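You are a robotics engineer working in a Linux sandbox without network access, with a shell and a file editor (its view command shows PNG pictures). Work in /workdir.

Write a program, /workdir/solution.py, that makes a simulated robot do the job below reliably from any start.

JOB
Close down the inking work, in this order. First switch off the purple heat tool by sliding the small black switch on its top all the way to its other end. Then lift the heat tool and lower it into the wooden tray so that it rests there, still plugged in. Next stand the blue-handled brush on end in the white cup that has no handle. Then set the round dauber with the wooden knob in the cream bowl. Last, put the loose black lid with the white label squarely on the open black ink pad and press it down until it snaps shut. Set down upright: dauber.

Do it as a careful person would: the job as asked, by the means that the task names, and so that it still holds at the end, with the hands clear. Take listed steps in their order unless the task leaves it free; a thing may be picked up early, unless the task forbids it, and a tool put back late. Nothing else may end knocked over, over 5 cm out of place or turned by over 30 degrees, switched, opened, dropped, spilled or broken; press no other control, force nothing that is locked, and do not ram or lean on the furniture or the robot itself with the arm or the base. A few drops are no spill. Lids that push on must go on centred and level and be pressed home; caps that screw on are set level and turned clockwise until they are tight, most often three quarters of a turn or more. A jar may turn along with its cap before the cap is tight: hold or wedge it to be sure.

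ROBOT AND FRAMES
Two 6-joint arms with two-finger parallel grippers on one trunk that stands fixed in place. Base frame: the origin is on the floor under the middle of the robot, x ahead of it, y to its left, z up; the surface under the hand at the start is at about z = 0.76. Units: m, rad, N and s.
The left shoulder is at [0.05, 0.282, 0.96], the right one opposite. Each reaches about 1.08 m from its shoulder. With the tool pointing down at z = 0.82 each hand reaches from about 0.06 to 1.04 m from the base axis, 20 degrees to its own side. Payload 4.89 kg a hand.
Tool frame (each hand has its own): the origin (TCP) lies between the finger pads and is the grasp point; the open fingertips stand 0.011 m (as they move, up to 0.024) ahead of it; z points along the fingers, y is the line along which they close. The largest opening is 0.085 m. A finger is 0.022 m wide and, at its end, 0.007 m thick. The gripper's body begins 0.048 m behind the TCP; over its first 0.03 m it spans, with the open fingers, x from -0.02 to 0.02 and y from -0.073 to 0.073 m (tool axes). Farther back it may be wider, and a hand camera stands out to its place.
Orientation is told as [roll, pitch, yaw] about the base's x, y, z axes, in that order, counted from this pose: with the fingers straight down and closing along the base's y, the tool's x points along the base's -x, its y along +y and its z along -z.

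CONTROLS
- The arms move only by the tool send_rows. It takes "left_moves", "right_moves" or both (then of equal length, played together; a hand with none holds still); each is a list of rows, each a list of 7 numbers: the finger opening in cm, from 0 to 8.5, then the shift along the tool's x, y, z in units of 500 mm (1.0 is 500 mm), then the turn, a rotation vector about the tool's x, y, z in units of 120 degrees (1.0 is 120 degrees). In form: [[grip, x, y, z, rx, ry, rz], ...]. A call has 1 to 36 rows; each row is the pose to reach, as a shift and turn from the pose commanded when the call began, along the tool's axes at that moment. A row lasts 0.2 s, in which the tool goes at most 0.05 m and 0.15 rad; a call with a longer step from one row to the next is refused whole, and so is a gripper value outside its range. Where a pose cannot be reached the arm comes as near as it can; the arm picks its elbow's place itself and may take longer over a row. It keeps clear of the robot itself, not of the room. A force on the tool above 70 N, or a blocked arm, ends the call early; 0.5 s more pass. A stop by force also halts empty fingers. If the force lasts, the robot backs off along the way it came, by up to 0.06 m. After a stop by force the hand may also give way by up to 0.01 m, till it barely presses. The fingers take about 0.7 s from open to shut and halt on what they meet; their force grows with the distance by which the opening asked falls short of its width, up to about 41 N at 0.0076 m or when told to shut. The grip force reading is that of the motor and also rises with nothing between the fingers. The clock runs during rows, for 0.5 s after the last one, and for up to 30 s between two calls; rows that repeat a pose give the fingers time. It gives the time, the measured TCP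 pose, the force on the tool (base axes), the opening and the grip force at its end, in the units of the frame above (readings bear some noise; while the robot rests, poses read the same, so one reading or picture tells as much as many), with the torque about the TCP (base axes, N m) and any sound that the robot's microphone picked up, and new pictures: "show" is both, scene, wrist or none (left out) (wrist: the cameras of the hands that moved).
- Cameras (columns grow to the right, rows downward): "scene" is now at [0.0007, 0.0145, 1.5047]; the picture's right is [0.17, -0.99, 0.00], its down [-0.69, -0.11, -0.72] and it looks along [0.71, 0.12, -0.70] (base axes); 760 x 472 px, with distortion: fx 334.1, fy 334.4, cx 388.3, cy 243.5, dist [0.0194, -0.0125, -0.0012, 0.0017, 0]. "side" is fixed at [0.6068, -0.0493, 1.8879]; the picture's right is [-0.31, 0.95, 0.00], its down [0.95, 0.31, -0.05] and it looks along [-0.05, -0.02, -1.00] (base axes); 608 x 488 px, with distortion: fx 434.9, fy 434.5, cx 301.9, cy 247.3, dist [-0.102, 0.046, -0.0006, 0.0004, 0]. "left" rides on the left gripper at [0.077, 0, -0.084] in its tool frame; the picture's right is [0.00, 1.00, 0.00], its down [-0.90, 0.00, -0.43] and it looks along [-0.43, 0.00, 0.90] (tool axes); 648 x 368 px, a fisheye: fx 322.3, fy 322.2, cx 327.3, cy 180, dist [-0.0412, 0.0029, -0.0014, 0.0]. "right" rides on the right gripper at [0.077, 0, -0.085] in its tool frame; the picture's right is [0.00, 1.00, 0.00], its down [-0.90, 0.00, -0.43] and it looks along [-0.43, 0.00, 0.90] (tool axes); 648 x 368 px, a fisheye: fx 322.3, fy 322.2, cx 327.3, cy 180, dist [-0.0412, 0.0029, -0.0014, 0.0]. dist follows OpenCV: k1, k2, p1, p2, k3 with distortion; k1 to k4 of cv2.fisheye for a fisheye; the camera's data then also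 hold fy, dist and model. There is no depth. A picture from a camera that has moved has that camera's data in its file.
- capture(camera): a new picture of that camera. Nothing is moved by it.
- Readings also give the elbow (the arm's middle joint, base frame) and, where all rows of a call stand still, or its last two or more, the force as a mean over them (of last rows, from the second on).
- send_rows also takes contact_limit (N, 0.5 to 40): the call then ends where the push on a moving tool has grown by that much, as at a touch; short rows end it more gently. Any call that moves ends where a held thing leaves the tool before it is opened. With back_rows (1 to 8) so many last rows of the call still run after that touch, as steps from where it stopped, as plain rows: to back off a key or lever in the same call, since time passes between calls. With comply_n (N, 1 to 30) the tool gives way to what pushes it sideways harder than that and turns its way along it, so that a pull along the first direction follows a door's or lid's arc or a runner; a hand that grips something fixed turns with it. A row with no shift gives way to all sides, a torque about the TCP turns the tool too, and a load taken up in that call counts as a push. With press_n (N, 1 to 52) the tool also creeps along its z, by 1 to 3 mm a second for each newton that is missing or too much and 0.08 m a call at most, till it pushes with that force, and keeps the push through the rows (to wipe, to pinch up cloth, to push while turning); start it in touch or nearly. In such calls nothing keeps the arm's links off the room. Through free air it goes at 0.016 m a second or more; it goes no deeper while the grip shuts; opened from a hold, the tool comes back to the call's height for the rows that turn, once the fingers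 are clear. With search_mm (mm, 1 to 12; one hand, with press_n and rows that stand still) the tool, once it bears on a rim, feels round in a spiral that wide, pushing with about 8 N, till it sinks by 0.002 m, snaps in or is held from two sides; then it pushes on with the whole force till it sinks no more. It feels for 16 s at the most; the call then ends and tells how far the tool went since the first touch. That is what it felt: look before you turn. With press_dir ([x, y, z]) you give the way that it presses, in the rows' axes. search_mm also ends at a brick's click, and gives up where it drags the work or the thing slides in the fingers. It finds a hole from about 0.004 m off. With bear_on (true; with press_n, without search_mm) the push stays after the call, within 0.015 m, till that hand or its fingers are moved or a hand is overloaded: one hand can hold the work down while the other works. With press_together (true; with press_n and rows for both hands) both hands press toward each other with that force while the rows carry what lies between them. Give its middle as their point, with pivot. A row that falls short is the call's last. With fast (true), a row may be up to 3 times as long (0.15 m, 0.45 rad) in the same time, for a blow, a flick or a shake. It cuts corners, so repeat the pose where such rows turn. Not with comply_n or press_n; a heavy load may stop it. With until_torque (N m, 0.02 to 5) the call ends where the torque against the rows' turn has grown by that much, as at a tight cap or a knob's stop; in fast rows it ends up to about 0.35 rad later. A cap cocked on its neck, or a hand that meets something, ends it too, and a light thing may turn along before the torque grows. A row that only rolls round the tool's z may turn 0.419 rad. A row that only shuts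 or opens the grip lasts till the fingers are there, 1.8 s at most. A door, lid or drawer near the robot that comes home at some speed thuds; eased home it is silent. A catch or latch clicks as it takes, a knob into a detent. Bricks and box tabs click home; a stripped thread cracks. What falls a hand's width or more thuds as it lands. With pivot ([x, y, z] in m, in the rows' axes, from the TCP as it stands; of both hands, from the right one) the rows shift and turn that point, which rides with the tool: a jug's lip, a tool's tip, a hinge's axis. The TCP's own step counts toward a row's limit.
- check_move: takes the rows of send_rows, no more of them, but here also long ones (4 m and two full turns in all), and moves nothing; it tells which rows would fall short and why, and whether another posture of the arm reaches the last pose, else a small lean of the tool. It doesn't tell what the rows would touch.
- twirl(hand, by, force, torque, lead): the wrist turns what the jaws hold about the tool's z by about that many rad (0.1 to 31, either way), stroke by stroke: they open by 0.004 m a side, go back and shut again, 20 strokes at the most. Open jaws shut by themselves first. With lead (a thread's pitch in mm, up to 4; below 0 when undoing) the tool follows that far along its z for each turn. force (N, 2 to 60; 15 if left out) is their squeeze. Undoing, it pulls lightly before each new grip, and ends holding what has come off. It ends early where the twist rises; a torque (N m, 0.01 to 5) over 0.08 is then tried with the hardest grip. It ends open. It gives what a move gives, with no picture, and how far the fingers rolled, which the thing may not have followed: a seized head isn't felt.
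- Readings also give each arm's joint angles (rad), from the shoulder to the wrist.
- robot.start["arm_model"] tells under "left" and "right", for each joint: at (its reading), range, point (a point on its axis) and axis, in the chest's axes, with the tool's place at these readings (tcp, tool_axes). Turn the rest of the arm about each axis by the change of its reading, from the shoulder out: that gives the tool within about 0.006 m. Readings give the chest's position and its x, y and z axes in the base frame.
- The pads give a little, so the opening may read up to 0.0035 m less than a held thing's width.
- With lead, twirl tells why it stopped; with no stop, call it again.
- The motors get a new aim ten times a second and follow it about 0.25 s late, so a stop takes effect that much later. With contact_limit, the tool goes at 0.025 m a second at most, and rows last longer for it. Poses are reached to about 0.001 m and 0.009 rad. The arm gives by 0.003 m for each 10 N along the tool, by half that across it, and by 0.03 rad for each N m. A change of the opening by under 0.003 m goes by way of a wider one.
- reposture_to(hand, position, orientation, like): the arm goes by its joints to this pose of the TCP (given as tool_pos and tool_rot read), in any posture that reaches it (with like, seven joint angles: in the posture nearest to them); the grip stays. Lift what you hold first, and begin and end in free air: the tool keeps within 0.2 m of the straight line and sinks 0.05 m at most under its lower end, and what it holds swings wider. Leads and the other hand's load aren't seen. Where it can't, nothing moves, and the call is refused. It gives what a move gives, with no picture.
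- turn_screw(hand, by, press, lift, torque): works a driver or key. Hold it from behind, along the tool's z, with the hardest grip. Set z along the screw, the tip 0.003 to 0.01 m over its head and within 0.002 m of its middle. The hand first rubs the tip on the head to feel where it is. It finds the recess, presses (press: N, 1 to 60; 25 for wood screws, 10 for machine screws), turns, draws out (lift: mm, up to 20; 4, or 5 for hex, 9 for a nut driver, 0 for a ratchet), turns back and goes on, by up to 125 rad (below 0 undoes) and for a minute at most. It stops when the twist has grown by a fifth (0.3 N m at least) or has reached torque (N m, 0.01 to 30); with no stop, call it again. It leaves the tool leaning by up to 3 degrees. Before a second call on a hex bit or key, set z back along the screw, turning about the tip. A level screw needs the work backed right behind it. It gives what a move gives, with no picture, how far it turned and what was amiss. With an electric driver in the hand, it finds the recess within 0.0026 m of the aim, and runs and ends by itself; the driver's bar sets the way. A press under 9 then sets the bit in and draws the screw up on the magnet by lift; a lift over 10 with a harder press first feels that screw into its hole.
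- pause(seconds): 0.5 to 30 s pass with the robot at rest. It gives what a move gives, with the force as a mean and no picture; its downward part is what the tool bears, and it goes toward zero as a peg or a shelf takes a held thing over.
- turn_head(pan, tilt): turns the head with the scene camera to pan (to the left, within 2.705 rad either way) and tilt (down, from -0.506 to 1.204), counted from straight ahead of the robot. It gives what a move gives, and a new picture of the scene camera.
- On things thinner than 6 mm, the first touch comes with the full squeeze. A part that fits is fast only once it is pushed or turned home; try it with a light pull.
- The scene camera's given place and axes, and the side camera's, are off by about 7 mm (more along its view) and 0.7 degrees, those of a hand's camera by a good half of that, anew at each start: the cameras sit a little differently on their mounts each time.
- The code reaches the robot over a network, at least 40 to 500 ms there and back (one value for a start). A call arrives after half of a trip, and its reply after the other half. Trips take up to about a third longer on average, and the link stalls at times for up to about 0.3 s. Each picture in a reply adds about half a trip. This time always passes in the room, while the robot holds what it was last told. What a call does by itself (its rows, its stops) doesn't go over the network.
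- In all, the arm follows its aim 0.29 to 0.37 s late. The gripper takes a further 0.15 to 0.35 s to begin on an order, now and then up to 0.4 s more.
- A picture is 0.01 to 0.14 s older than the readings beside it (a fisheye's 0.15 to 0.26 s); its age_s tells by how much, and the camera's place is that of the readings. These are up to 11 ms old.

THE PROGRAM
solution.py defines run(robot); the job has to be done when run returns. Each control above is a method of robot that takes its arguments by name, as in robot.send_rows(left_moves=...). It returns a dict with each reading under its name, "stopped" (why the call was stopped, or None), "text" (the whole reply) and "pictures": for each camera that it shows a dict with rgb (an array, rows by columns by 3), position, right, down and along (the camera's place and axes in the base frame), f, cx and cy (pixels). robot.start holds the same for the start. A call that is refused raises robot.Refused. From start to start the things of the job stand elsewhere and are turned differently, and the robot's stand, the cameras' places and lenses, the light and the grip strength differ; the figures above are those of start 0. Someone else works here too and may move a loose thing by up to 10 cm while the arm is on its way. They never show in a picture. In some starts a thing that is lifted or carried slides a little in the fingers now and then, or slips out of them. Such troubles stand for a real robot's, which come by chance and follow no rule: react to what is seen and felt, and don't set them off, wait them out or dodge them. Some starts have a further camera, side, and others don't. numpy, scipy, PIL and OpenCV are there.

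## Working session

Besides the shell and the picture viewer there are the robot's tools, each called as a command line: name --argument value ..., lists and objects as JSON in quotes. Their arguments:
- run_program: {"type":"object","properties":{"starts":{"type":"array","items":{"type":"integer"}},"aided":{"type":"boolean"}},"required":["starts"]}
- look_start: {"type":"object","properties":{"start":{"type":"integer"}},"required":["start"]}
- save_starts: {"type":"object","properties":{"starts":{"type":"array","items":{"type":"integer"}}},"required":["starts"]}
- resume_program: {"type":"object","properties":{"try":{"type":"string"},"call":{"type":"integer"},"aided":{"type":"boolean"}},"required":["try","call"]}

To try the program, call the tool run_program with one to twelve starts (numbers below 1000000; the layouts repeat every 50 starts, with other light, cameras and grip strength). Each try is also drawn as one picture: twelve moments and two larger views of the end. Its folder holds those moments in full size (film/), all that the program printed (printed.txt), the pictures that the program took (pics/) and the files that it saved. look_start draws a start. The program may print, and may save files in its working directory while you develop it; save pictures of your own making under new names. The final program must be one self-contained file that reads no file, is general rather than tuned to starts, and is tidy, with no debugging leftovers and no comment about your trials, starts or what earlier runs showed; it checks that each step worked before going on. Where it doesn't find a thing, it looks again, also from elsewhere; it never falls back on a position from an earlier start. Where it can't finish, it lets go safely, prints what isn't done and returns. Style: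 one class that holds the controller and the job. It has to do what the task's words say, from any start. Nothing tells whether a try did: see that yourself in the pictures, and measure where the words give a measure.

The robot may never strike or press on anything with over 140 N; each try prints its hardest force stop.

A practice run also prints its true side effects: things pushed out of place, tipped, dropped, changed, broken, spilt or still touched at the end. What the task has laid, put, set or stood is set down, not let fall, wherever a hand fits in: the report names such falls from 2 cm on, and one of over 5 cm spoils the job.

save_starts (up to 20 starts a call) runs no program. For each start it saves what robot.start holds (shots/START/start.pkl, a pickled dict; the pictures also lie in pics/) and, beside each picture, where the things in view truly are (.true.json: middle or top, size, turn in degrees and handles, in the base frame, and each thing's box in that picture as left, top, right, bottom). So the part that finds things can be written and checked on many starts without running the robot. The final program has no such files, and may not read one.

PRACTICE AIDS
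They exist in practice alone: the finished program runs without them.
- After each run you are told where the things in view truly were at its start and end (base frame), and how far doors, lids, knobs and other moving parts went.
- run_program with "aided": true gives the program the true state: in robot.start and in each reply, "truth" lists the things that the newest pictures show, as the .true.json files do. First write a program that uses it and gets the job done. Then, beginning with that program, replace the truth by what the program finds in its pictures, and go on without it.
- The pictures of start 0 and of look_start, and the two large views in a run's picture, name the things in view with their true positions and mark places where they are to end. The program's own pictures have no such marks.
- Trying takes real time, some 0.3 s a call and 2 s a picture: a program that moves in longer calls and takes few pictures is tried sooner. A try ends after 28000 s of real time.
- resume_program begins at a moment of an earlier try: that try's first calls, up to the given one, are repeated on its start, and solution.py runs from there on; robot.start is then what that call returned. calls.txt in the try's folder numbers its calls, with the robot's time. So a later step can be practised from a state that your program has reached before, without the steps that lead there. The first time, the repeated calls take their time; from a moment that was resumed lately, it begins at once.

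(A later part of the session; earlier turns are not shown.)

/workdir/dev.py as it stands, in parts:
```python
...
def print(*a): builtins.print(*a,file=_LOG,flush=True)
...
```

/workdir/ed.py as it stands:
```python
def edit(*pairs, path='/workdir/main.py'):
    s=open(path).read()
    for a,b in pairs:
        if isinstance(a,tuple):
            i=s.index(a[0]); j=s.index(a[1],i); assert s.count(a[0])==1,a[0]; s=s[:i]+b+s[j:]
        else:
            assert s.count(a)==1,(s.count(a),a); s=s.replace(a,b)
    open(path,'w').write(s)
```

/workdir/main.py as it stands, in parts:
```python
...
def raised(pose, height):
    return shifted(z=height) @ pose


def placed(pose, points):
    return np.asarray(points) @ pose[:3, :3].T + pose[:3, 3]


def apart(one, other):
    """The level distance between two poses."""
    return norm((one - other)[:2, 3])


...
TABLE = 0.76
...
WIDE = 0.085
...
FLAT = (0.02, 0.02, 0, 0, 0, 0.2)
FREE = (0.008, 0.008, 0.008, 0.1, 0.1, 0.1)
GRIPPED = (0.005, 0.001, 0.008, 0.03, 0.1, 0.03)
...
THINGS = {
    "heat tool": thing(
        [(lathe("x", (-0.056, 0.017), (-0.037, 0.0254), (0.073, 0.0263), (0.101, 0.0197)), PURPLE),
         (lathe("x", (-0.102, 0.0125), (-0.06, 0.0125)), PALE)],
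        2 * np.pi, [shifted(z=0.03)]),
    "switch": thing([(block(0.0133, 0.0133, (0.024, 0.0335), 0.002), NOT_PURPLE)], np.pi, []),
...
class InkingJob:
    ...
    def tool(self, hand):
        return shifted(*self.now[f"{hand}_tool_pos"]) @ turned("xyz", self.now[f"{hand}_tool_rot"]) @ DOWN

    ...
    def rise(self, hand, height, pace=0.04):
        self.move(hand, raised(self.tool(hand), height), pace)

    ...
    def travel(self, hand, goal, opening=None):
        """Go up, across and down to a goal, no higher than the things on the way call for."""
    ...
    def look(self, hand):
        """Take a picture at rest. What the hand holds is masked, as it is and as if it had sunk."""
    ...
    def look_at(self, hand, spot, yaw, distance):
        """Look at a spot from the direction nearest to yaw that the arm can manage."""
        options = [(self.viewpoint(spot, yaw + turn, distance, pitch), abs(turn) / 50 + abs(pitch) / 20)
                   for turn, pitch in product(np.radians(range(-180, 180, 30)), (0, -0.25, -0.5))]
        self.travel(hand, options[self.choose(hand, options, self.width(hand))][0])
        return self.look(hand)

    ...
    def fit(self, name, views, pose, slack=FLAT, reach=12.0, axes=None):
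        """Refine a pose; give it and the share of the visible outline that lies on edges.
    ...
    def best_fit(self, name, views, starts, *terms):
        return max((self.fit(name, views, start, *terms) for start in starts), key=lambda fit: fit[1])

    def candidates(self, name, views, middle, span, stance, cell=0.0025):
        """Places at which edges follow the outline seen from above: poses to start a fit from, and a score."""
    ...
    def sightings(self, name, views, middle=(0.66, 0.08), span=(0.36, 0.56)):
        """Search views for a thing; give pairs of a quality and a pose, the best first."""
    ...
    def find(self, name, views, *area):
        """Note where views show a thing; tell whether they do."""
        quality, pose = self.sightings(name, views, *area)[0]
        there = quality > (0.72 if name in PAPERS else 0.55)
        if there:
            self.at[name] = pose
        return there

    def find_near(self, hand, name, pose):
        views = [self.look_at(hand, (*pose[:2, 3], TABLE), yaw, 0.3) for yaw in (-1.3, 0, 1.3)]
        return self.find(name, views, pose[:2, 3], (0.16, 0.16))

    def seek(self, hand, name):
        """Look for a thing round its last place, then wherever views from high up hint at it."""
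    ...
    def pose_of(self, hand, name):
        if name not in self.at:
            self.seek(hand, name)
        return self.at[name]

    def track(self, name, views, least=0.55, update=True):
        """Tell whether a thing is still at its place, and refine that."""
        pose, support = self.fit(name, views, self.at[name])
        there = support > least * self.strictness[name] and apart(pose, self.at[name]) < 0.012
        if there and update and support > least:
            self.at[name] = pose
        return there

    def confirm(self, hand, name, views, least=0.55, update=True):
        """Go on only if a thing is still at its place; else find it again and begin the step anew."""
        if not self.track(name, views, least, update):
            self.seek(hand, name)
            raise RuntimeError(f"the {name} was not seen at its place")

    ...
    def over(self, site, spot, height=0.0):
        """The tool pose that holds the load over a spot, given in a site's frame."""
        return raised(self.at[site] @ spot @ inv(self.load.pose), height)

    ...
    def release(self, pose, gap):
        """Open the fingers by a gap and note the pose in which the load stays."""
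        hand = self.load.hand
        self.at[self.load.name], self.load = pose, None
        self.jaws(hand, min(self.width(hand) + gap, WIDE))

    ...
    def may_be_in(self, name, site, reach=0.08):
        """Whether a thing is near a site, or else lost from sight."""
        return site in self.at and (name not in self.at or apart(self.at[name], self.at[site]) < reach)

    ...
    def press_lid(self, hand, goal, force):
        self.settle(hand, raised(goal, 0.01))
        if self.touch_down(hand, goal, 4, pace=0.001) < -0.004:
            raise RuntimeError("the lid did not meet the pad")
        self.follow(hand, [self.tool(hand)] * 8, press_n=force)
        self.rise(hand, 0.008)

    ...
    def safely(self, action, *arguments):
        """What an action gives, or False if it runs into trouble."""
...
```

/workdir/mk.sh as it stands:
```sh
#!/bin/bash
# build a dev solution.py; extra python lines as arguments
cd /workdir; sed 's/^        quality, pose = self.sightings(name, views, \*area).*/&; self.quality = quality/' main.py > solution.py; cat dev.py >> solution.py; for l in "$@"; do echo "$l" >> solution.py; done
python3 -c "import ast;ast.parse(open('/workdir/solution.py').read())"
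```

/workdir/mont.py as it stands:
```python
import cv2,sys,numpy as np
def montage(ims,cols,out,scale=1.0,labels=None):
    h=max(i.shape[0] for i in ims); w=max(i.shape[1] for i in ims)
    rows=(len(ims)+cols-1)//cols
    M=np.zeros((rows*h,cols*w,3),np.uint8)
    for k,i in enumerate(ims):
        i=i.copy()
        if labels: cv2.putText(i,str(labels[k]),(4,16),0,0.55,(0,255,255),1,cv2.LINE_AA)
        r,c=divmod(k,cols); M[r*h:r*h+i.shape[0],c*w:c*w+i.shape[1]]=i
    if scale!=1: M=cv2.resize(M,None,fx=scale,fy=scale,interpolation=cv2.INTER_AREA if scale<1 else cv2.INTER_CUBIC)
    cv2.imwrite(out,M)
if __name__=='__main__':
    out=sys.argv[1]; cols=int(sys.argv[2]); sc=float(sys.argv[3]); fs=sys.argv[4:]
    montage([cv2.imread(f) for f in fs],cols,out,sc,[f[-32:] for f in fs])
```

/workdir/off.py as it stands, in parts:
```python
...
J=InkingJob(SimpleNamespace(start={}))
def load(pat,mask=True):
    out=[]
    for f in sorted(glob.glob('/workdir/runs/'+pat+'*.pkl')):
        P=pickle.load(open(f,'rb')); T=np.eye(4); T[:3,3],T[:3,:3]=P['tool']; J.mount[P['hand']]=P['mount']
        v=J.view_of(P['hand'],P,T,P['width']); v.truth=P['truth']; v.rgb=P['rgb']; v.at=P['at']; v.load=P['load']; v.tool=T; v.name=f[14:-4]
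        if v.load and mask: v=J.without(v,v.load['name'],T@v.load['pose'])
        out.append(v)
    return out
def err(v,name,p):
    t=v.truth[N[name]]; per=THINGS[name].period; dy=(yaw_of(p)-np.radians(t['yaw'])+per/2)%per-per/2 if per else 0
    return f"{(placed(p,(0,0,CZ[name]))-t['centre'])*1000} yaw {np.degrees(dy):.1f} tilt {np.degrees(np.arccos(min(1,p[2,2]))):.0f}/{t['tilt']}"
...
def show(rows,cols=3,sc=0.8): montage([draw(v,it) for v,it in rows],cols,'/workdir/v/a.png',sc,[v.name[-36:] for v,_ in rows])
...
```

```bash
cd /workdir && for d in runs/026_*; do echo == $d; sed -n '/STEP close_pad/,$p' $d/log.txt | head -40 | cut -c1-140; done
```

```text
== runs/026_start67
STEP close_pad call 68 t 135.2
   18 c71 close_pad-look_at track pad True 0.9 err [ 0.7 -0.  -0.5] 0.9 tilt 0
   19 c74 close_pad-approach track lid True 0.97 err [0.4 0.  0.5] -0.1 tilt 0
   20 c77 pick-descend track lid True 0.81 err [ 0.2 -0.3  0.5] -0.1 tilt 0
   21 c80 pick-descend track lid True 0.51 err [-0.2  0.2  0.5] -0.2 tilt 0
   DROP lid 0.91 [867.  161.2 840.3]
Trouble: injected drop.
   22 c90 close_pad-approach track lid False 0.2 err [  4.4  39.3 -11.5] 81.0 tilt 12
   25 c99 find_near-look_at find lid True 0.75 err [ 0.1 -0.6 -0.2] -0.4 tilt 12
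Trouble: the lid was not seen at its place.
   26 c102 close_pad-approach track lid True 0.86 err [ 0.2 -0.3 -0.2] -0.4 tilt 12
   27 c105 pick-descend track lid True 0.77 err [-0.  -0.5 -0.2] -0.6 tilt 12
   28 c108 pick-descend track lid True 0.66 err [-0.1 -0.4 -0.2] 0.2 tilt 12
   29 c117 close_pad-bring load lid 0.9 err [ 0.3 -0.9 -1.5] -0.2 tilt 0 w 68.9
   29 c117 close_pad-bring track pad True 1.0 err [ 1.2 -1.1 -0.5] 0.7 tilt 0
   30 c121 safely-close_pad load lid 0.89 err [ 1.5 -3.2 -1.9] -0.5 tilt 0 w 68.9
   touch 1.7 True
   touch 3.5 True
   31 c142 close_pad-approach track lid False 0.52 err [-1.8  2.4  6.4] 0.1 tilt 3
   34 c151 find_near-look_at find lid True 0.8 err [ 0.1 -0.2 -0.6] -0.7 tilt 3
Trouble: the lid was not seen at its place.
   35 c154 close_pad-approach track lid True 0.81 err [-0.1 -0.3 -0.6] -0.7 tilt 3
   36 c157 pick-descend track lid True 0.79 err [ 0.3 -0.6 -0.6] -0.4 tilt 3
   37 c160 pick-descend track lid True 0.82 err [ 0.3 -0.7 -0.6] -0.6 tilt 3
   38 c168 close_pad-bring load lid 0.91 err [ 0.  -0.7 -1. ] 0.4 tilt 0 w 68.7
   38 c168 close_pad-bring track pad True 1.0 err [ 1.2 -1.2 -0.5] 0.1 tilt 0
   39 c172 safely-close_pad load lid 0.88 err [ 1.4 -3.5 -2.4] -0.0 tilt 0 w 68.7
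   touch 0.2 True
   touch 2.1 True
   heard: snap
   40 c192 safely-is_shut track lid False 0.5 err [-1.2 -0.1  7.1] 0.2 tilt 0
   41 c195 close_pad-approach track lid True 0.58 err [-1.9  3.5  7.1] 0.5 tilt 0
   42 c198 pick-descend track lid True 0.54 err [-1.9  0.6  7.1] 0.2 tilt 0
   43 c201 pick-descend track lid True 0.51 err [-2.5  1.2  7.1] 0.5 tilt 0
   MOVED black ink pad [0.858, 0.191, 0.771] -74.0 -> [0.859, 0.19, 0.81] -74.0 0
   MOVED black ink pad [0.859, 0.19, 0.81] -74.0 -> [0.869, 0.16, 0.82] -74.0 0
   44 c209 close_pad-bring load lid 0.97 err [-0.1 -0.7 -1.6] -0.1 tilt 0 w 68.7
   44 c209 close_pad-bring track pad False 0.43 err [-11.1  20.3 -49.5] -0.2 tilt 0
   MOVED black ink pad [0.87, 0.16, 0.82] -74.0 -> [0.87, 0.185, 0.771] -79.0 0
   heard: thud
== runs/026_start72
STEP close_pad call 69 t 124.9
   18 c72 close_pad-look_at track pad True 0.92 err [ 0.1  0.4 -0.5] -0.2 tilt 0
   19 c75 close_pad-approach track lid True 0.96 err [ 0.1 -0.2 -0.2] -0.1 tilt 0
   20 c78 pick-descend track lid True 0.99 err [ 0.5 -0.2 -0.2] -0.1 tilt 0
   21 c81 pick-descend track lid True 0.94 err [ 0.4 -0.4 -0.2] 0.0 tilt 0
   DROP lid 0.85 [809.6 142.7 841.3]
Trouble: injected drop.
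   22 c93 close_pad-approach track lid False 0.25 err [ -2.8  11.1 -12.5] 79.3 tilt 14
   25 c102 find_near-look_at find lid True 0.72 err [ 0.   0.  -0.5] -0.5 tilt 14
Trouble: the lid was not seen at its place.
   26 c105 close_pad-approach track lid True 0.74 err [ 0.6  0.2 -0.5] -0.5 tilt 14
   27 c108 pick-descend track lid True 0.72 err [ 0.7 -0.2 -0.5] -0.4 tilt 14
   28 c111 pick-descend track lid True 0.69 err [ 0.5 -0.1 -0.5] -0.5 tilt 14
   29 c120 close_pad-bring load lid 0.91 err [ 0.1 -0.6  0.1] -0.1 tilt 1 w 69.2
   29 c120 close_pad-bring track pad True 0.95 err [-0.3 -0.1 -0.5] -1.3 tilt 0
   30 c124 safely-close_pad load lid 0.9 err [ 0.2 -0.6 -0.5] -0.5 tilt 0 w 69.2
   touch 0.5 True
   touch 2.1 True
   heard: snap
   31 c144 safely-is_shut track lid False 0.51 err [-1.   1.6  8.3] 0.5 tilt 0
   32 c147 close_pad-approach track lid False 0.55 err [-1.8  4.5  8.3] 0.6 tilt 0
   35 c156 find_near-look_at find lid True 0.77 err [0.1 0.  0.3] 0.2 tilt 0
Trouble: the lid was not seen at its place.
   36 c158 safely-is_shut track lid True 0.83 err [ 0.2 -0.3  0.3] 0.2 tilt 0
RESULT close_pad True
STEP slide_papers_back call 159 t 251.6
END ink dauber moved 356 turned 0 [0.551, 0.435, 0.802] 0 
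END ink pad lid moved 247 turned 16 [0.81, 0.19, 0.777] 0 
cpu 16 t 252.8 pics 37
== runs/026_start74
STEP close_pad call 66 t 133.4
   18 c69 close_pad-look_at track pad True 0.87 err [ 0.3  0.1 -0.5] 1.0 tilt 0
   19 c72 close_pad-approach track lid True 0.91 err [-0.2  0.1  0.5] 0.1 tilt 0
   20 c75 pick-descend track lid True 0.94 err [-0.3  0.   0.5] -0.1 tilt 0
   21 c78 pick-descend track lid True 0.85 err [-0.4  0.2  0.5] -0.3 tilt 0
   DROP lid 0.18 [680.7 -17.9 832.8]
Trouble: injected drop.
   22 c88 close_pad-look_at track pad True 0.88 err [-0.   0.7 -0.5] 1.0 tilt 0
   23 c91 close_pad-approach track lid False 0.19 err [ 1.  -2.9  0.5] 89.8 tilt 0
   26 c100 find_near-look_at find lid True 0.9 err [ 0.1 -0.6  0.5] -0.1 tilt 0
Trouble: the lid was not seen at its place.
   27 c103 close_pad-look_at track pad True 0.87 err [ 0.1  0.2 -0.5] 1.0 tilt 0
   28 c106 close_pad-approach track lid True 0.95 err [ 0.2 -0.3  0.5] -0.2 tilt 0
   29 c109 pick-descend track lid True 0.97 err [ 0.  -0.2  0.5] -0.3 tilt 0
   30 c112 pick-descend track lid True 0.89 err [-0.1 -0.1  0.5] -0.4 tilt 0
   31 c118 close_pad-bring load lid 0.95 err [ 0.3 -0.7 -0.4] -0.2 tilt 1 w 68.9
   31 c118 close_pad-bring track pad True 0.96 err [-0.1 -0.4 -0.5] 0.6 tilt 0
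   32 c122 safely-close_pad load lid 0.9 err [ 0.2  0.2 -1.1] -0.2 tilt 0 w 68.9
   touch 0.4 True
   touch 1.9 True
   heard: snap
   33 c140 safely-is_shut track lid False 0.52 err [-1.6  1.2  7.2] -0.0 tilt 0
   34 c143 close_pad-approach track lid True 0.55 err [-2.3  4.3  7.2] 0.3 tilt 0
   35 c146 pick-descend track lid True 0.53 err [-2.3  1.6  7.2] -0.1 tilt 0
   36 c149 pick-descend track lid True 0.44 err [-3.3  2.4  7.2] 0.6 tilt 0
   MOVED black ink pad [0.76, 0.189, 0.771] -74.0 -> [0.76, 0.19, 0.81] -74.0 0
   MOVED black ink pad [0.76, 0.19, 0.81] -74.0 -> [0.768, 0.158, 0.819] -74.0 1
   37 c155 close_pad-bring load lid 0.92 err [ 0.2 -0.1 -0.9] -0.2 tilt 1 w 69.1
   37 c155 close_pad-bring track pad False 0.34 err [ -5.6  26.5 -48.5] 3.5 tilt 1
   MOVED black ink pad [0.768, 0.158, 0.819] -74.0 -> [0.768, 0.159, 0.948] -75.0 1
   38 c158 find_near-look_at load lid 0.91 err [ 0.2 -0.2 -0.8] 0.3 tilt 1 w 69.1
   MOVED black ink pad [0.768, 0.159, 0.948] -75.0 -> [0.791, 0.189, 0.948] 0.0 1
   39 c161 find_near-look_at load lid 0.68 err [ 0.7  0.3 -0.6] 0.1 tilt 1 w 69.1
   MOVED black ink pad [0.791, 0.189, 0.948] 0.0 -> [0.769, 0.22, 0.948] 74.0 1
   40 c164 find_near-look_at load lid 0.85 err [ 0.6  0.7 -1.3] 0.3 tilt 1 w 69.1
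   40 c164 find_near-look_at find pad False 0.21 
   MOVED black ink pad [0.769, 0.22, 0.947] 74.0 -> [0.558, 0.219, 1.059] 0.0 9
   41 c167 seek-survey load lid 0.85 err [ 0.5 -0.5 -1.1] -0.0 tilt 9 w 69.1
   MOVED black ink pad [0.558, 0.219, 1.059] 0.0 -> [0.68, 0.363, 1.066] 91.0 6
   42 c170 seek-survey load lid 0.91 err [-0.3  0.1 -0.6] -0.5 tilt 6 w 69.1
```

```bash
cd /workdir && cat runs/*/log.txt | grep -o "heard: .*" | sort | uniq -c; for f in runs/01[0-9]_*/log.txt runs/02[0-6]_*/log.txt; do grep -E "close_pad(-bring)? load lid|close_pad-bring track pad" $f | head -3 | sed -E 's/.*(load lid|track pad True) //; s/ tilt.*//' | tr '\n' '|' | sed "s#^#$(basename $(dirname $f)) #"; echo; done | grep err
```

```text
     57 heard: click
     39 heard: snap
      9 heard: thud
010_start2 0.32 slid err [  2.4  -0.2 -11.9] 0.9|0.36 slid err [  4.4  -0.3 -16.9] 4.6|0.45 slid err [ -0.4   1.5 -25.8] -0.5|
011_start10 0.8 SLID err [-0.3 -0.2  0. ] -0.4|
012_start1 0.96 err [ 0.4  0.1 -1.3] 0.1|0.85 err [ 0.4 -0.2 -0.5] 0.9|0.91 err [ 0.2  0.2 -1.5] 0.0|
012_start10 0.94 err [ 0.3  0.3 -1.1] 0.2|   43 c175 close_pad-bring track pad False 0.29 err [  8.1 501.1 -13.6] 71.7|0.98 err [ 0.9  0.3 -0.4] -0.1|
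012_start13 0.93 err [ 0.5  0.2 -0.3] 0.3|1.0 err [ 0.4 -0.4 -0.5] 0.7|0.89 err [ 0.9 -0.2 -0.9] 0.2|
012_start14 0.98 err [ 0.4 -0.4 -0.5] -0.3|   43 c176 close_pad-bring track pad False 0.34 err [  3.3 501.9 -13.6] 74.1|0.93 err [ 0.1 -0.2 -0.8] 0.5|
012_start15 0.97 err [-0.2  0.2 -0.8] 0.0|   43 c176 close_pad-bring track pad False 0.24 err [  1.1 486.9  -0.5] 71.9|0.91 err [-0.7 -0.5 -0.1] -0.4|
012_start5 0.88 err [-0.6 -0.4  0. ] -0.3|0.81 err [-0.1  0.  -0.5] -0.4|0.75 err [-0.5  0.1 -0. ] -0.2|
012_start6 0.94 err [-0.2 -0.4 -1.1] 0.1|0.92 err [ 0.5 -0.  -0.5] 1.3|0.87 err [ 0.3 -0.6 -0.9] -0.4|
012_start8 0.94 err [ 0.5 -0.6 -1.5] 0.5|0.85 err [ 0.4 -0.7 -0.5] -0.4|0.87 err [-0.1 -0.9 -1.2] 0.4|
018_start16 0.99 err [ 0.9 -0.8 -0.8] -0.2|0.97 err [ 0.4 -0.6 -0.5] -0.6|0.96 err [ 0.7 -0.9 -0.6] 0.3|
018_start17 0.91 err [-0.4  0.  -0.6] 0.5|1.0 err [-0.1 -0.7 -0.5] 0.5|0.79 err [ 0.2 -1.  -1.4] 0.5|
018_start19 0.9 err [ 0.  -0.5 -1. ] 0.1|0.82 err [-0.  -0.1 -0.5] -2.4|0.85 err [ 0.2  0.4 -1.3] 0.6|
018_start21 0.92 err [-0.3 -0.4  0. ] -0.0|0.95 err [ 0.  -1.1 -0.5] 0.1|0.87 err [ 0.1 -0.5 -0.5] -0.1|
018_start22 0.91 err [ 0.2 -0.9 -0.6] -0.3|0.93 err [-0.5 -0.7 -0.5] -0.4|0.88 err [ 0.4 -0.6 -0.7] 0.5|
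018_start23 0.9 err [-0.2  0.6 -1.2] 0.3|0.92 err [-0.2  0.1 -0.5] 0.1|0.85 err [ 0.2  0.3 -1. ] -0.2|
018_start24 0.96 err [ 0.  -0.3 -0.6] -0.3|0.93 err [-0.8  0.2 -0.5] -1.8|0.91 err [ 0.2  0.4 -0.7] 0.3|
018_start26 0.99 err [-0.  -0.2 -1.6] -0.4|1.0 err [ 0.5 -0.1 -0.5] 1.1|0.9 err [ 0.1 -0.1 -1.3] 0.1|
018_start27 0.96 err [ 1.1 -0.2 -1.8] -0.0|0.93 err [ 0.6 -0.  -0.5] -0.0|0.92 err [ 0.5  0.6 -1.8] 0.1|
018_start7 0.87 err [ 0.7  0.1 -0.5] 0.0|1.0 err [ 0.2 -0.3 -0.5] 0.6|0.85 err [ 0.6  0.3 -1.2] -0.4|
020_start50 0.98 err [-0.2 -0.9 -1.6] -0.3|0.83 err [-1.6 -0.6 -0.5] -2.3|0.94 err [ 0.  -0.7 -0.7] -0.5|
020_start53 0.91 err [ 0.7 -0.4 -0.7] 0.2|0.96 err [ 0.6 -0.6 -0.5] 1.3|0.85 err [ 1.1 -2.3 -0.8] 0.4|
020_start62 0.95 err [ 0.5  0.3 -0.6] -0.2|0.93 err [-0.5 -0.3 -0.5] 0.0|0.93 err [ 0.1 -0.  -0.2] -0.1|
025_start56 0.98 err [ 1.5 -0.7 -1.5] -0.2|0.8 err [-0.1 -0.2 -0.5] -2.4|0.96 err [ 1.1 -0.5 -2. ] -0.2|
025_start58 0.94 err [ 0.3  0.3 -0.8] -0.0|1.0 err [ 1.   0.5 -0.5] 0.6|0.94 err [-0.  -0.2 -1.5] 0.4|
025_start72 0.9 err [-0.1  0.6  0.1] -0.6|0.96 err [ 0.1  0.1 -0.5] -0.7|0.91 err [ 0.2 -0.4 -0.3] -0.6|
025_start79 0.9 err [-0.1 -0.1 -1.1] -0.4|0.84 err [-0.1  0.2 -0.5] -0.6|0.83 err [ 0.8  0.2 -0.9] 0.1|
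026_start67 0.9 err [ 0.3 -0.9 -1.5] -0.2|1.0 err [ 1.2 -1.1 -0.5] 0.7|0.89 err [ 1.5 -3.2 -1.9] -0.5|
026_start72 0.91 err [ 0.1 -0.6  0.1] -0.1|0.95 err [-0.3 -0.1 -0.5] -1.3|0.9 err [ 0.2 -0.6 -0.5] -0.5|
026_start74 0.95 err [ 0.3 -0.7 -0.4] -0.2|0.96 err [-0.1 -0.4 -0.5] 0.6|0.9 err [ 0.2  0.2 -1.1] -0.2|
```

```bash
cd /workdir && cat > t1.py <<'EOF'
from off import *
rows=[]
for pat in ('026_start67/29_','026_start67/30_','020_start53/67_','026_start72/30_'):
    v=load(pat,False)[0]; L=v.load
    J.now={'left_tool_pos':v.tool[:3,3]}
    start=v.tool@L['pose']
    starts=[raised(start,-s) for s in (0,0.005,-0.005)]
    for s in starts:
        p,q=J.fit('lid',[v],s,GRIPPED,12.0,v.tool); print(pat,round(q,2),err(v,'lid',p))
    p,q=J.fit('lid',[v],start,GRIPPED,5.0,v.tool); print('   narrow',round(q,2),err(v,'lid',p))
    p,q=J.best_fit('lid',[v],starts,GRIPPED,12.0,v.tool)
    rows.append((v,[('lid',p)]))
show(rows,2,1.1)
EOF
timeout 200 python3 t1.py
```

```text
026_start67/29_ 0.9 [ 0.3 -0.9 -1.5] yaw -0.2 tilt 1/0
026_start67/29_ 0.9 [ 0.3 -0.9 -1.5] yaw -0.2 tilt 1/0
026_start67/29_ 0.86 [ 0.9 -3.3 -2.2] yaw -0.5 tilt 2/0
   narrow 0.9 [ 0.3 -0.9 -1.5] yaw -0.2 tilt 1/0
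026_start67/30_ 0.88 [ 0.9 -0.8 -1.3] yaw -0.3 tilt 0/0
026_start67/30_ 0.88 [ 0.9 -0.8 -1.3] yaw -0.3 tilt 0/0
026_start67/30_ 0.89 [ 1.5 -3.2 -1.9] yaw -0.5 tilt 2/0
   narrow 0.89 [ 0.9 -0.9 -1.3] yaw -0.3 tilt 0/0
020_start53/67_ 0.85 [ 0.7 -0.5 -0.7] yaw 0.2 tilt 0/0
020_start53/67_ 0.85 [ 0.7 -0.5 -0.7] yaw 0.2 tilt 0/0
020_start53/67_ 0.85 [ 1.1 -2.3 -0.8] yaw 0.4 tilt 2/0
   narrow 0.86 [ 0.7 -0.5 -0.7] yaw 0.2 tilt 0/0
026_start72/30_ 0.9 [ 0.2 -0.6 -0.5] yaw -0.5 tilt 0/0
026_start72/30_ 0.9 [ 0.2 -0.6 -0.5] yaw -0.5 tilt 0/0
026_start72/30_ 0.9 [ 0.2 -0.6 -0.5] yaw -0.5 tilt 0/0
   narrow 0.9 [ 0.2 -0.6 -0.5] yaw -0.5 tilt 0/0
```

View /workdir/v/a.png

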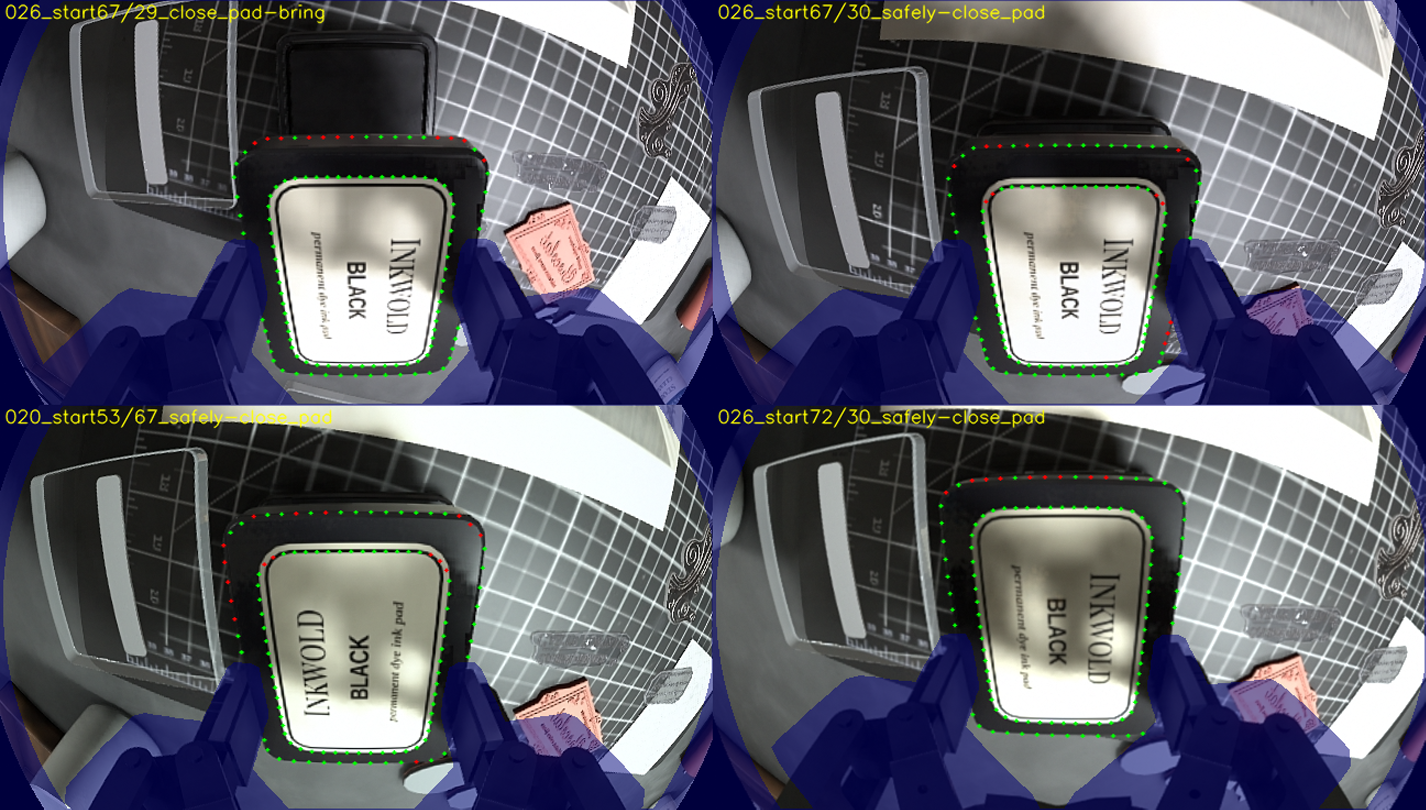

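```bash
cd /workdir && python3 - <<'EOF'
from ed import edit
edit(('''        tool = self.tool(self.load.hand)
        starts = [raised(tool @ self.load.pose, -sunk) for sunk in (0, 0.005, -0.005)]
        pose, support = self.best_fit(self.load.name, [view], starts, GRIPPED, 12.0, tool)
        if support > 0.5:
''','''        tool = self.tool(self.load.hand)
        known = tool @ self.load.pose
        pose, support = self.fit(self.load.name, [view], known, GRIPPED, 12.0, tool)
        slid, better = self.best_fit(self.load.name, [view], [raised(known, -0.005), raised(known, 0.005)], GRIPPED, 12.0, tool)
        if better > support + 0.08:
            pose, support = slid, better
        if support > 0.5:
'''),
('''        self.rise(hand, 0.008)

    def close_pad''','''        self.rise(hand, force * 0.0004)

    def close_pad'''),
('''        hand = "left"
        if not self.load:
            if not self.may_be_in("lid"''','''        hand = "left"
        if self.snapped:
            return
        if not self.load:
            if not self.may_be_in("lid"'''),
('''        self.heard = ""
        self.press_lid(hand, self.over("pad", spot), 18)
        self.release(self.tool(hand) @ self.load.pose, 0.013)
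        self.rise(hand, 0.05)
        if "snap" not in self.heard:
''','''        self.press_lid(hand, self.over("pad", spot), 18)
        self.release(self.at["pad"] @ spot, 0.013)
        self.rise(hand, 0.05)
        if not self.snapped:
'''),
('''            top = placed(self.at["pad"] @ spot, (0, 0, THINGS["lid"].level))''','''            top = placed(self.at["lid"], (0, 0, THINGS["lid"].level))'''),
('''        if "snap" not in self.heard or not self.track("lid", [self.look("left")]):
            return False
        return apart(self.at["lid"], self.at["pad"]) < 0.008
''','''        if self.snapped:
            self.pose_of("left", "lid")
            self.confirm("left", "lid", [self.look("left")])
        return self.snapped and apart(self.at["lid"], self.at["pad"]) < 0.008
'''),
('''        self.heard = ""
        self.at = {}''','''        self.snapped = False
        self.at = {}'''),
('''            self.heard += "".join(line for line in self.now["text"].splitlines() if "heard" in line)
''','''            self.snapped |= any("heard" in line and "snap" in line for line in self.now["text"].splitlines())
'''))
EOF
grep -n "heard" main.py; grep -B3 "heard: snap" runs/*/log.txt | grep -E "STEP|press" | head
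```

```text
231:            self.snapped |= any("heard" in line and "snap" in line for line in self.now["text"].splitlines())
```

```bash
cd /workdir && python3 - <<'EOF'
from ed import edit
edit(('''            self.snapped |= any("heard" in line and "snap" in line for line in self.now["text"].splitlines())
''','''            self.heard += "".join(line for line in self.now["text"].splitlines() if "heard" in line)
'''),
('''        self.snapped = False
''','''        self.heard = ""
'''),
('''        if self.snapped:
            return
''','''        if self.has_snapped():
            return
'''),
('''        if not self.snapped:
''','''        if not self.has_snapped():
'''),
('''            self.travel(hand, raised(goal, 0.06), WIDE)
''','''            self.travel(hand, raised(goal, 0.06), WIDE)
        if not self.has_snapped():
            self.seek(hand, "lid")
            raise RuntimeError("the lid does not snap shut")
'''),
('''        if self.snapped:
            self.pose_of("left", "lid")
            self.confirm("left", "lid", [self.look("left")])
        return self.snapped and apart(self.at["lid"], self.at["pad"]) < 0.008
''','''        if not self.has_snapped():
            return False
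        self.pose_of("left", "lid")
        self.confirm("left", "lid", [self.look("left")])
        return self.may_be_in("lid", "pad", 0.008)
'''),
('''    def press_lid(self''','''    def has_snapped(self):
        return "snap" in self.heard

    def press_lid(self'''),
('''        """Do a step until it is seen to be done; tell whether it is."""
''','''        """Do a step until it is seen to be done; tell whether it is."""
        self.heard = ""
'''))
EOF
./mk.sh "SKIP=('switch_off','stow_tool','stand_brush','slide_papers_back')" "DROP={'lid':(0.1,1.05,0)}" "WEAK=3"
```

```text
(no output)
```

run_program --starts '[67,74,76]' --aided true

```text
start 67: the program ran to its end; ended at 1385 s after 716 calls; force stops 0; side effects: none; picture: runs/027_start67/film.png
truly, at the start (base frame, m): heat tool switch middle [0.881, -0.292, 0.82], slid to 0.012 (shut 0.0, open 0.012); heat tool middle [0.881, -0.293, 0.788], turned 129.0 degrees; tray for finished cards middle [0.579, -0.125, 0.772], turned -96.0 degrees; wash brush middle [0.482, 0.247, 0.765], turned 95.0 degrees; rinsing cup middle [0.618, 0.089, 0.8], turned -171.0 degrees; ink dauber middle [0.86, 0.191, 0.814], turned -90.0 degrees; dye bowl middle [0.662, 0.373, 0.782], turned 7.0 degrees; black ink pad middle [0.86, 0.191, 0.771], turned -74.0 degrees; heat tool cord middle [0.629, -0.383, 0.765]; white tag middle [0.74, -0.26, 0.76], turned -96.0 degrees; square acrylic block middle [0.752, 0.178, 0.77], turned -77.0 degrees; long lettering stamp middle [0.752, 0.178, 0.764], turned 103.0 degrees; kraft backing card middle [0.735, -0.4, 0.76], turned -86.0 degrees; pink ledger card middle [0.816, 0.383, 0.763], turned -82.0 degrees; heat tool plug middle [0.895, -0.473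, 0.835], turned 180.0 degrees; ink pad lid middle [0.77, -0.04, 0.766], turned -90.0 degrees
truly, at the end (base frame, m): heat tool switch middle [0.881, -0.292, 0.82], slid to 0.012 (shut 0.0, open 0.012); heat tool middle [0.881, -0.293, 0.788], turned 129.0 degrees; tray for finished cards middle [0.579, -0.125, 0.772], turned -96.0 degrees; wash brush middle [0.482, 0.247, 0.765], turned 95.0 degrees; rinsing cup middle [0.618, 0.089, 0.8], turned -171.0 degrees; ink dauber middle [0.663, 0.375, 0.802], turned -90.0 degrees; dye bowl middle [0.662, 0.373, 0.782], turned 7.0 degrees; black ink pad middle [0.859, 0.19, 0.771], turned -74.0 degrees; heat tool cord middle [0.629, -0.383, 0.765]
truly, parts that move: heat tool switch slides from 0 (shut) to 12 (open) mm: 12 at the start, 12 to 12 on the way, 12 at the end

start 74: the program ran to its end; ended at 266 s after 152 calls; force stops 0; side effects: none; picture: runs/027_start74/film.png
truly, at the start (base frame, m): heat tool switch middle [0.749, -0.273, 0.82], slid to 0.012 (shut 0.0, open 0.012); heat tool middle [0.748, -0.272, 0.788], turned -77.0 degrees; tray for finished cards middle [0.477, -0.178, 0.772], turned -19.0 degrees; wash brush middle [0.413, 0.257, 0.765], turned -116.0 degrees; rinsing cup middle [0.35, 0.014, 0.8], turned -82.0 degrees; ink dauber middle [0.76, 0.191, 0.814], turned -90.0 degrees; dye bowl middle [0.406, 0.435, 0.782], turned 112.0 degrees; black ink pad middle [0.76, 0.191, 0.771], turned -74.0 degrees; square acrylic block middle [0.652, 0.178, 0.77], turned -77.0 degrees; long lettering stamp middle [0.652, 0.178, 0.764], turned 103.0 degrees; white tag middle [0.64, -0.26, 0.76], turned -96.0 degrees; pink ledger card middle [0.716, 0.383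, 0.763], turned -82.0 degrees; ink pad lid middle [0.67, -0.04, 0.766], turned -90.0 degrees; kraft backing card middle [0.635, -0.4, 0.76], turned -86.0 degrees; heat tool cord middle [0.567, -0.447, 0.765]; scrap paper sheet middle [0.756, 0.422, 0.763]
truly, at the end (base frame, m): heat tool switch middle [0.749, -0.273, 0.82], slid to 0.012 (shut 0.0, open 0.012); heat tool middle [0.748, -0.272, 0.788], turned -77.0 degrees; tray for finished cards middle [0.477, -0.178, 0.772], turned -19.0 degrees; wash brush middle [0.413, 0.257, 0.765], turned -116.0 degrees; rinsing cup middle [0.35, 0.014, 0.8], turned -82.0 degrees; ink dauber middle [0.407, 0.435, 0.802], turned -90.0 degrees; dye bowl middle [0.406, 0.435, 0.782], turned 112.0 degrees; black ink pad middle [0.761, 0.189, 0.771], turned -73.0 degrees; heat tool cord middle [0.567, -0.447, 0.765]; kraft backing card middle [0.635, -0.4, 0.76], turned -86.0 degrees
truly, parts that move: heat tool switch slides from 0 (shut) to 12 (open) mm: 12 at the start, 12 to 12 on the way, 12 at the end

start 76: the program ran to its end; ended at 227 s after 140 calls; force stops 0; side effects: none; picture: runs/027_start76/film.png
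truly, at the start (base frame, m): heat tool switch middle [0.843, -0.318, 0.82], slid to 0.012 (shut 0.0, open 0.012); heat tool middle [0.844, -0.317, 0.788], turned -163.0 degrees; tray for finished cards middle [0.624, -0.109, 0.772], turned 79.0 degrees; wash brush middle [0.454, 0.017, 0.765], turned -103.0 degrees; rinsing cup middle [0.623, 0.09, 0.8], turned -25.0 degrees; ink dauber middle [0.86, 0.191, 0.814], turned -90.0 degrees; dye bowl middle [0.545, 0.42, 0.782], turned -66.0 degrees; black ink pad middle [0.86, 0.191, 0.771], turned -74.0 degrees; white tag middle [0.74, -0.26, 0.76], turned -96.0 degrees; heat tool cord middle [0.607, -0.441, 0.765]; kraft backing card middle [0.735, -0.4, 0.76], turned -86.0 degrees; ink pad lid middle [0.77, -0.04, 0.766], turned -90.0 degrees; square acrylic block middle [0.752, 0.178, 0.77], turned -77.0 degrees; long lettering stamp middle [0.752, 0.178, 0.764], turned 103.0 degrees
truly, at the end (base frame, m): heat tool switch middle [0.843, -0.318, 0.82], slid to 0.012 (shut 0.0, open 0.012); heat tool middle [0.844, -0.317, 0.788], turned -163.0 degrees; tray for finished cards middle [0.624, -0.109, 0.772], turned 79.0 degrees; wash brush middle [0.454, 0.017, 0.765], turned -103.0 degrees; rinsing cup middle [0.623, 0.09, 0.8], turned -25.0 degrees; ink dauber middle [0.544, 0.418, 0.802], turned -126.0 degrees; dye bowl middle [0.545, 0.42, 0.782], turned -66.0 degrees; black ink pad middle [0.861, 0.191, 0.771], turned -73.0 degrees; heat tool cord middle [0.607, -0.441, 0.765]
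truly, parts that move: heat tool switch slides from 0 (shut) to 12 (open) mm: 12 at the start, 12 to 12 on the way, 12 at the end
```

```bash
cd /workdir && for d in runs/027_*; do echo == $d; sed -n '/DROP/,$p' $d/log.txt | head -30 | cut -c1-140; done
```

```text
== runs/027_start67
   DROP lid 0.91 [868.3 158.4 842.8]
Trouble: injected drop.
   22 c92 close_pad-approach track lid False 0.18 err [ -3.8   8.  -11.5] 78.2 tilt 10
   25 c101 find_near-look_at find lid False 0.41 
   32 c123 find_near-look_at find lid False 0.42 
   35 c132 find_near-look_at find lid False 0.51 
   42 c155 find_near-look_at find lid False 0.42 
Trouble: the lid is not to be seen.
   49 c178 find_near-look_at find lid False 0.39 
   52 c187 find_near-look_at find lid False 0.5 
   55 c196 find_near-look_at find lid False 0.54 
   62 c219 find_near-look_at find lid False 0.4 
Trouble: the lid is not to be seen.
   69 c242 find_near-look_at find lid False 0.4 
   72 c251 find_near-look_at find lid False 0.51 
   79 c274 find_near-look_at find lid False 0.43 
Trouble: the lid is not to be seen.
   86 c297 find_near-look_at find lid False 0.4 
   89 c306 find_near-look_at find lid False 0.49 
   96 c329 find_near-look_at find lid False 0.4 
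Trouble: the lid is not to be seen.
   103 c352 find_near-look_at find lid False 0.42 
   106 c361 find_near-look_at find lid False 0.51 
   113 c384 find_near-look_at find lid False 0.41 
Trouble: the lid is not to be seen.
   120 c407 find_near-look_at find lid False 0.5 
   127 c430 find_near-look_at find lid False 0.39 
Trouble: the lid is not to be seen.
   134 c453 find_near-look_at find lid False 0.4 
   137 c462 find_near-look_at find lid False 0.48 
== runs/027_start74
   DROP lid 0.18 [679.  -19.7 832.4]
Trouble: injected drop.
   22 c93 close_pad-look_at track pad True 0.95 err [-0.3  0.5 -0.5] 0.9 tilt 0
   23 c96 close_pad-approach track lid False 0.18 err [ 0.8 -2.   0.5] 89.6 tilt 0
   26 c105 find_near-look_at find lid True 0.88 err [-0.2  0.3  0.5] -0.4 tilt 0
Trouble: the lid was not seen at its place.
   27 c108 close_pad-look_at track pad True 0.85 err [-0.1  0.2 -0.5] 0.8 tilt 0
   28 c111 close_pad-approach track lid True 0.94 err [0.3 0.5 0.5] -0.5 tilt 0
   29 c114 pick-descend track lid True 0.96 err [0.2 1.1 0.5] -0.6 tilt 0
   30 c117 pick-descend track lid True 0.65 err [-0.2  1.   0.5] -0.5 tilt 0
   31 c126 close_pad-bring load lid 0.97 err [-0.3 -0.2 -1.5] 0.1 tilt 0 w 68.7
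   31 c126 close_pad-bring track pad True 0.83 err [-0.6  0.3 -0.5] -0.1 tilt 0
   32 c130 safely-close_pad load lid 0.96 err [-0.  -0.3 -1. ] -0.0 tilt 0 w 68.7
   touch 0.4 True
   touch 2.0 True
   heard: snap
   33 c150 safely-is_shut track lid True 0.79 err [-0.3  0.2 -0. ] 0.4 tilt 0
RESULT close_pad True
STEP slide_papers_back call 151 t 264.7
END ink dauber moved 429 turned 0 [0.407, 0.435, 0.802] 0 
END ink pad lid moved 247 turned 16 [0.761, 0.189, 0.777] 0 
cpu 15 t 265.9 pics 34
== runs/027_start76
   DROP lid 0.74 [847.8 122.  842.1]
Trouble: injected drop.
   22 c89 close_pad-approach track lid False 0.19 err [  0.1   3.3 -11.5] 64.4 tilt 12
   25 c98 find_near-look_at find lid True 0.64 err [-0.8 -1.  -0.3] -0.1 tilt 12
Trouble: the lid was not seen at its place.
   26 c101 close_pad-approach track lid True 0.79 err [-0.7 -0.3 -0.3] -0.1 tilt 12
   27 c104 pick-descend track lid True 0.85 err [-0.6 -0.2 -0.3] -0.1 tilt 12
   28 c107 pick-descend track lid True 0.9 err [-0.4 -0.3 -0.3] -0.1 tilt 12
   29 c116 close_pad-bring load lid 0.95 err [-0.8 -0.  -0.3] -0.3 tilt 0 w 68.9
   29 c116 close_pad-bring track pad True 1.0 err [ 0.1 -0.3 -0.5] 0.7 tilt 0
   30 c120 safely-close_pad load lid 0.86 err [-0.1 -0.  -0.7] -0.3 tilt 0 w 68.9
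   touch 1.2 True
   touch 1.9 True
   heard: snap
   31 c138 safely-is_shut track lid True 0.77 err [-1.1 -0.4 -0. ] -0.4 tilt 0
RESULT close_pad True
STEP slide_papers_back call 139 t 225.9
END ink dauber moved 389 turned 36 [0.544, 0.418, 0.802] 0 
END ink pad lid moved 249 turned 17 [0.861, 0.191, 0.777] 0 
cpu 15 t 227.0 pics 32
```

```bash
cd /workdir && cat > t1.py <<'EOF'
from off import *
vs=load('027_start67/2[345]_')
t=vs[0].truth['ink pad lid']; print(t)
for stance in THINGS['lid'].stances:
    for starts,score in J.candidates('lid',vs,np.array([0.868,0.158]),(0.16,0.16),stance):
        p,s=J.best_fit('lid',vs,starts,FLAT,8.0); q,b=J.fit('lid',vs,p,FREE); r,c=J.fit('lid',vs,q,FREE)
        print(round(score,3),round(s,2),round(b,2),round(c,2),err(vs[0],'lid',r))
q,p=J.sightings('lid',vs,np.array([0.868,0.158]),(0.16,0.16))[0]
show([(v,[('lid',p)]) for v in vs],3,0.75)
EOF
timeout 200 python3 t1.py
```

```text
{'name': 'ink pad lid', 'centre': [0.868, 0.156, 0.778], 'size': [0.092, 0.069, 0.013], 'yaw': -78.0, 'tilt': 10, 'foot_top_z': [0.764, 0.793]}
0.364 0.34 0.56 0.56 [ 0.4 -0.2  0.1] yaw -0.2 tilt 10/10
0.319 0.39 0.49 0.46 [132.3  -1.8 -20.4] yaw 40.7 tilt 10/10
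0.234 0.29 0.39 0.39 [-81.6 130.6 -20.7] yaw -4.3 tilt 3/10
0.32 0.37 0.56 0.56 [ 0.4 -0.2  0.1] yaw -0.2 tilt 10/10
0.206 0.38 0.43 0.41 [119.    2.9  -3.7] yaw 44.1 tilt 13/10
0.199 0.27 0.33 0.35 [-80.7 113.3  -1. ] yaw -7.8 tilt 6/10
```

View /workdir/v/a.png

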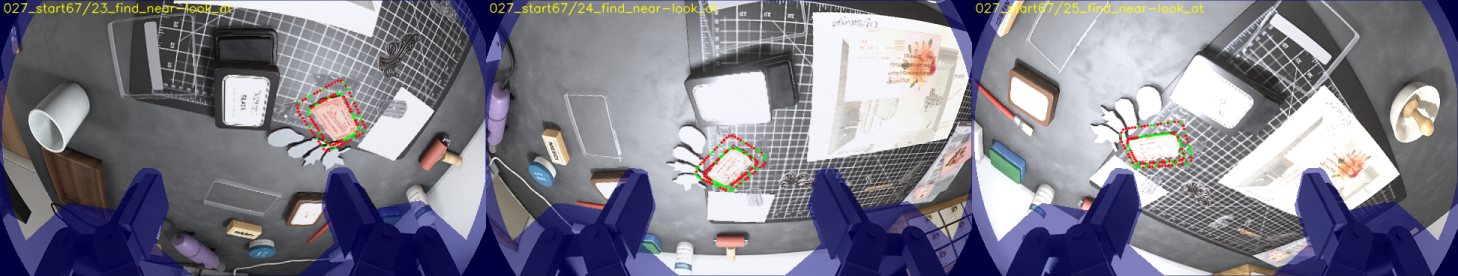

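```bash
cd /workdir && python3 - <<'EOF'
from ed import edit
edit(('''max(support + 0.15, 0.6) and''','''max(support + 0.15, 0.5) and'''),
('''    def find_near(self, hand, name, pose):
        views = [self.look_at(hand, (*pose[:2, 3], TABLE), yaw, 0.3) for yaw in (-1.3, 0, 1.3)]
        return self.find(name, views, pose[:2, 3], (0.16, 0.16))
''','''    def find_near(self, hand, name, pose, reach, distance):
        views = [self.look_at(hand, (*pose[:2, 3], TABLE), yaw, distance) for yaw in (-1.3, 0, 1.3)]
        return self.find(name, views, pose[:2, 3], (reach, reach))
'''),
('''self.safely(self.find_near, hand, name, last):''','''self.safely(self.find_near, hand, name, last, 0.16, 0.3):'''),
('''                if quality > 0.4 and self.safely(self.find_near, hand, name, pose):''','''                if quality > 0.35 and self.safely(self.find_near, hand, name, pose, 0.06, 0.22):'''))
EOF
grep -n "quality" main.py; ./mk.sh "SKIP=('switch_off','stow_tool','stand_brush','slide_papers_back')" "DROP={'lid':(0.6,1.05,0)}" "SEED=1"; cat tnear.py | head -40
```

```text
599:        """Search views for a thing; give pairs of a quality and a pose, the best first."""
615:        quality, pose = self.sightings(name, views, *area)[0]
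616:        there = quality > (0.72 if name in PAPERS else 0.55)
640:            for quality, pose in self.sightings(name, views)[:3]:
641:                if quality > 0.35 and self.safely(self.find_near, hand, name, pose, 0.06, 0.22):
from lab import *
np.set_printoptions(precision=2)
rng=np.random.default_rng(0)
print('pad')
for tag in('pad_a','pad_b','pad_e','pad_d'):
    R=[]
    for d in RUNS:
        j=job(d,'cal1'); V=load(j,d,'*_'+tag); T=true(V[0],'pad'); out=[]
        if tag in('pad_e','pad_d'): j.hide(V[0],carry(V[0].tool@shifted(z=0.021)@DOWN,THINGS['lid'].parts[1][0]),8)
        for p,s in j.candidates('pad',V,T[:2,3]+rng.uniform(-.05,.05,2),(0.13,0.13),shifted(z=0.002),cell=0.001):
            q,sup=j.fit('pad',V,p,reach=4); e=err('pad',q,T); out.append((np.linalg.norm(e[:2])<2.5 and abs(e[3])<3,sup,s,e))
        good=[o for o in out if o[0]]; bad=[o for o in out if not o[0]]
        g=max(good,key=lambda o:o[1]) if good else (0,0,0,np.full(4,np.nan)); R.append([g[1],g[2],max([o[1] for o in bad]+[0]),max([o[2] for o in bad]+[0]),*g[3]])
    R=np.array(R); print(tag,'sup',R[:,0],'\n  bad',R[:,2],'\n  score',R[:,1],'\n  bad',R[:,3],'\n  err',np.nanmean(R[:,4:],0),np.nanstd(R[:,4:],0))
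def stats(name,tag,slack,noise,reach=8,z=False):
    R=[]
    for d in RUNS:
        j=job(d,'cal1'); V=load(j,d,'*[0-9]_'+tag)
        if not V: continue
        T=true(V[0],name)
        if z: t=V[0].truth[N[name]]; T[2,3]=t['centre'][2]+z
        q,sup=j.fit(name,V,T@nudged(rng.uniform(-1,1,6)*noise),slack,reach); e=np.linalg.inv(T)@q
        R.append([sup,*(e[:3,3]*1000),*np.degrees(Rotation.from_matrix(e[:3,:3]).as_rotvec())])
    R=np.array(R); print(name,tag,'sup',R[:,0].min().round(2),R[:,0].mean().round(2),'mean',R[:,1:].mean(0).round(1),'sd',R[:,1:].std(0).round(1),'max',abs(R[:,1:]).max(0).round(1))
F=np.array([.002,.002,0,0,0,.02])
for n,tags in(('heat tool',('tool','tool_near','tool_grip')),('switch',('tool','tool_near','tool_off')),('brush',('brush','brush_above','brush_at')),('cup',('brush_done','brush_over','brush_in')),('dauber',('dauber','dauber_near','dauber_grip')),('bowl',('dauber_over','dauber_low','dauber_done')),('lid',('lid','lid_near','lid_grip')),('tray',('tool_over','tool_low','tool_done'))):
    for t in tags: stats(n,t,FLAT,F,10)
H=(0.005,0.001,0.005,0.01,0.1,0.01); G=np.array([.002,0,.003,0,.03,0])
for t in('lid_grip','lid_lift','pad_e','lid_over'): stats('lid',t,H,G,14,-0.0065)
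for t in('tool_lift','tool_over'): stats('heat tool',t,H,G,14,0.002)
for t in('brush_lift',): stats('brush',t,H,G,14,1e-6)
for t in('dauber_lift','dauber_over'): stats('dauber',t,(.005,.005,.005,.1,.1,0),G,14,-0.035)
```

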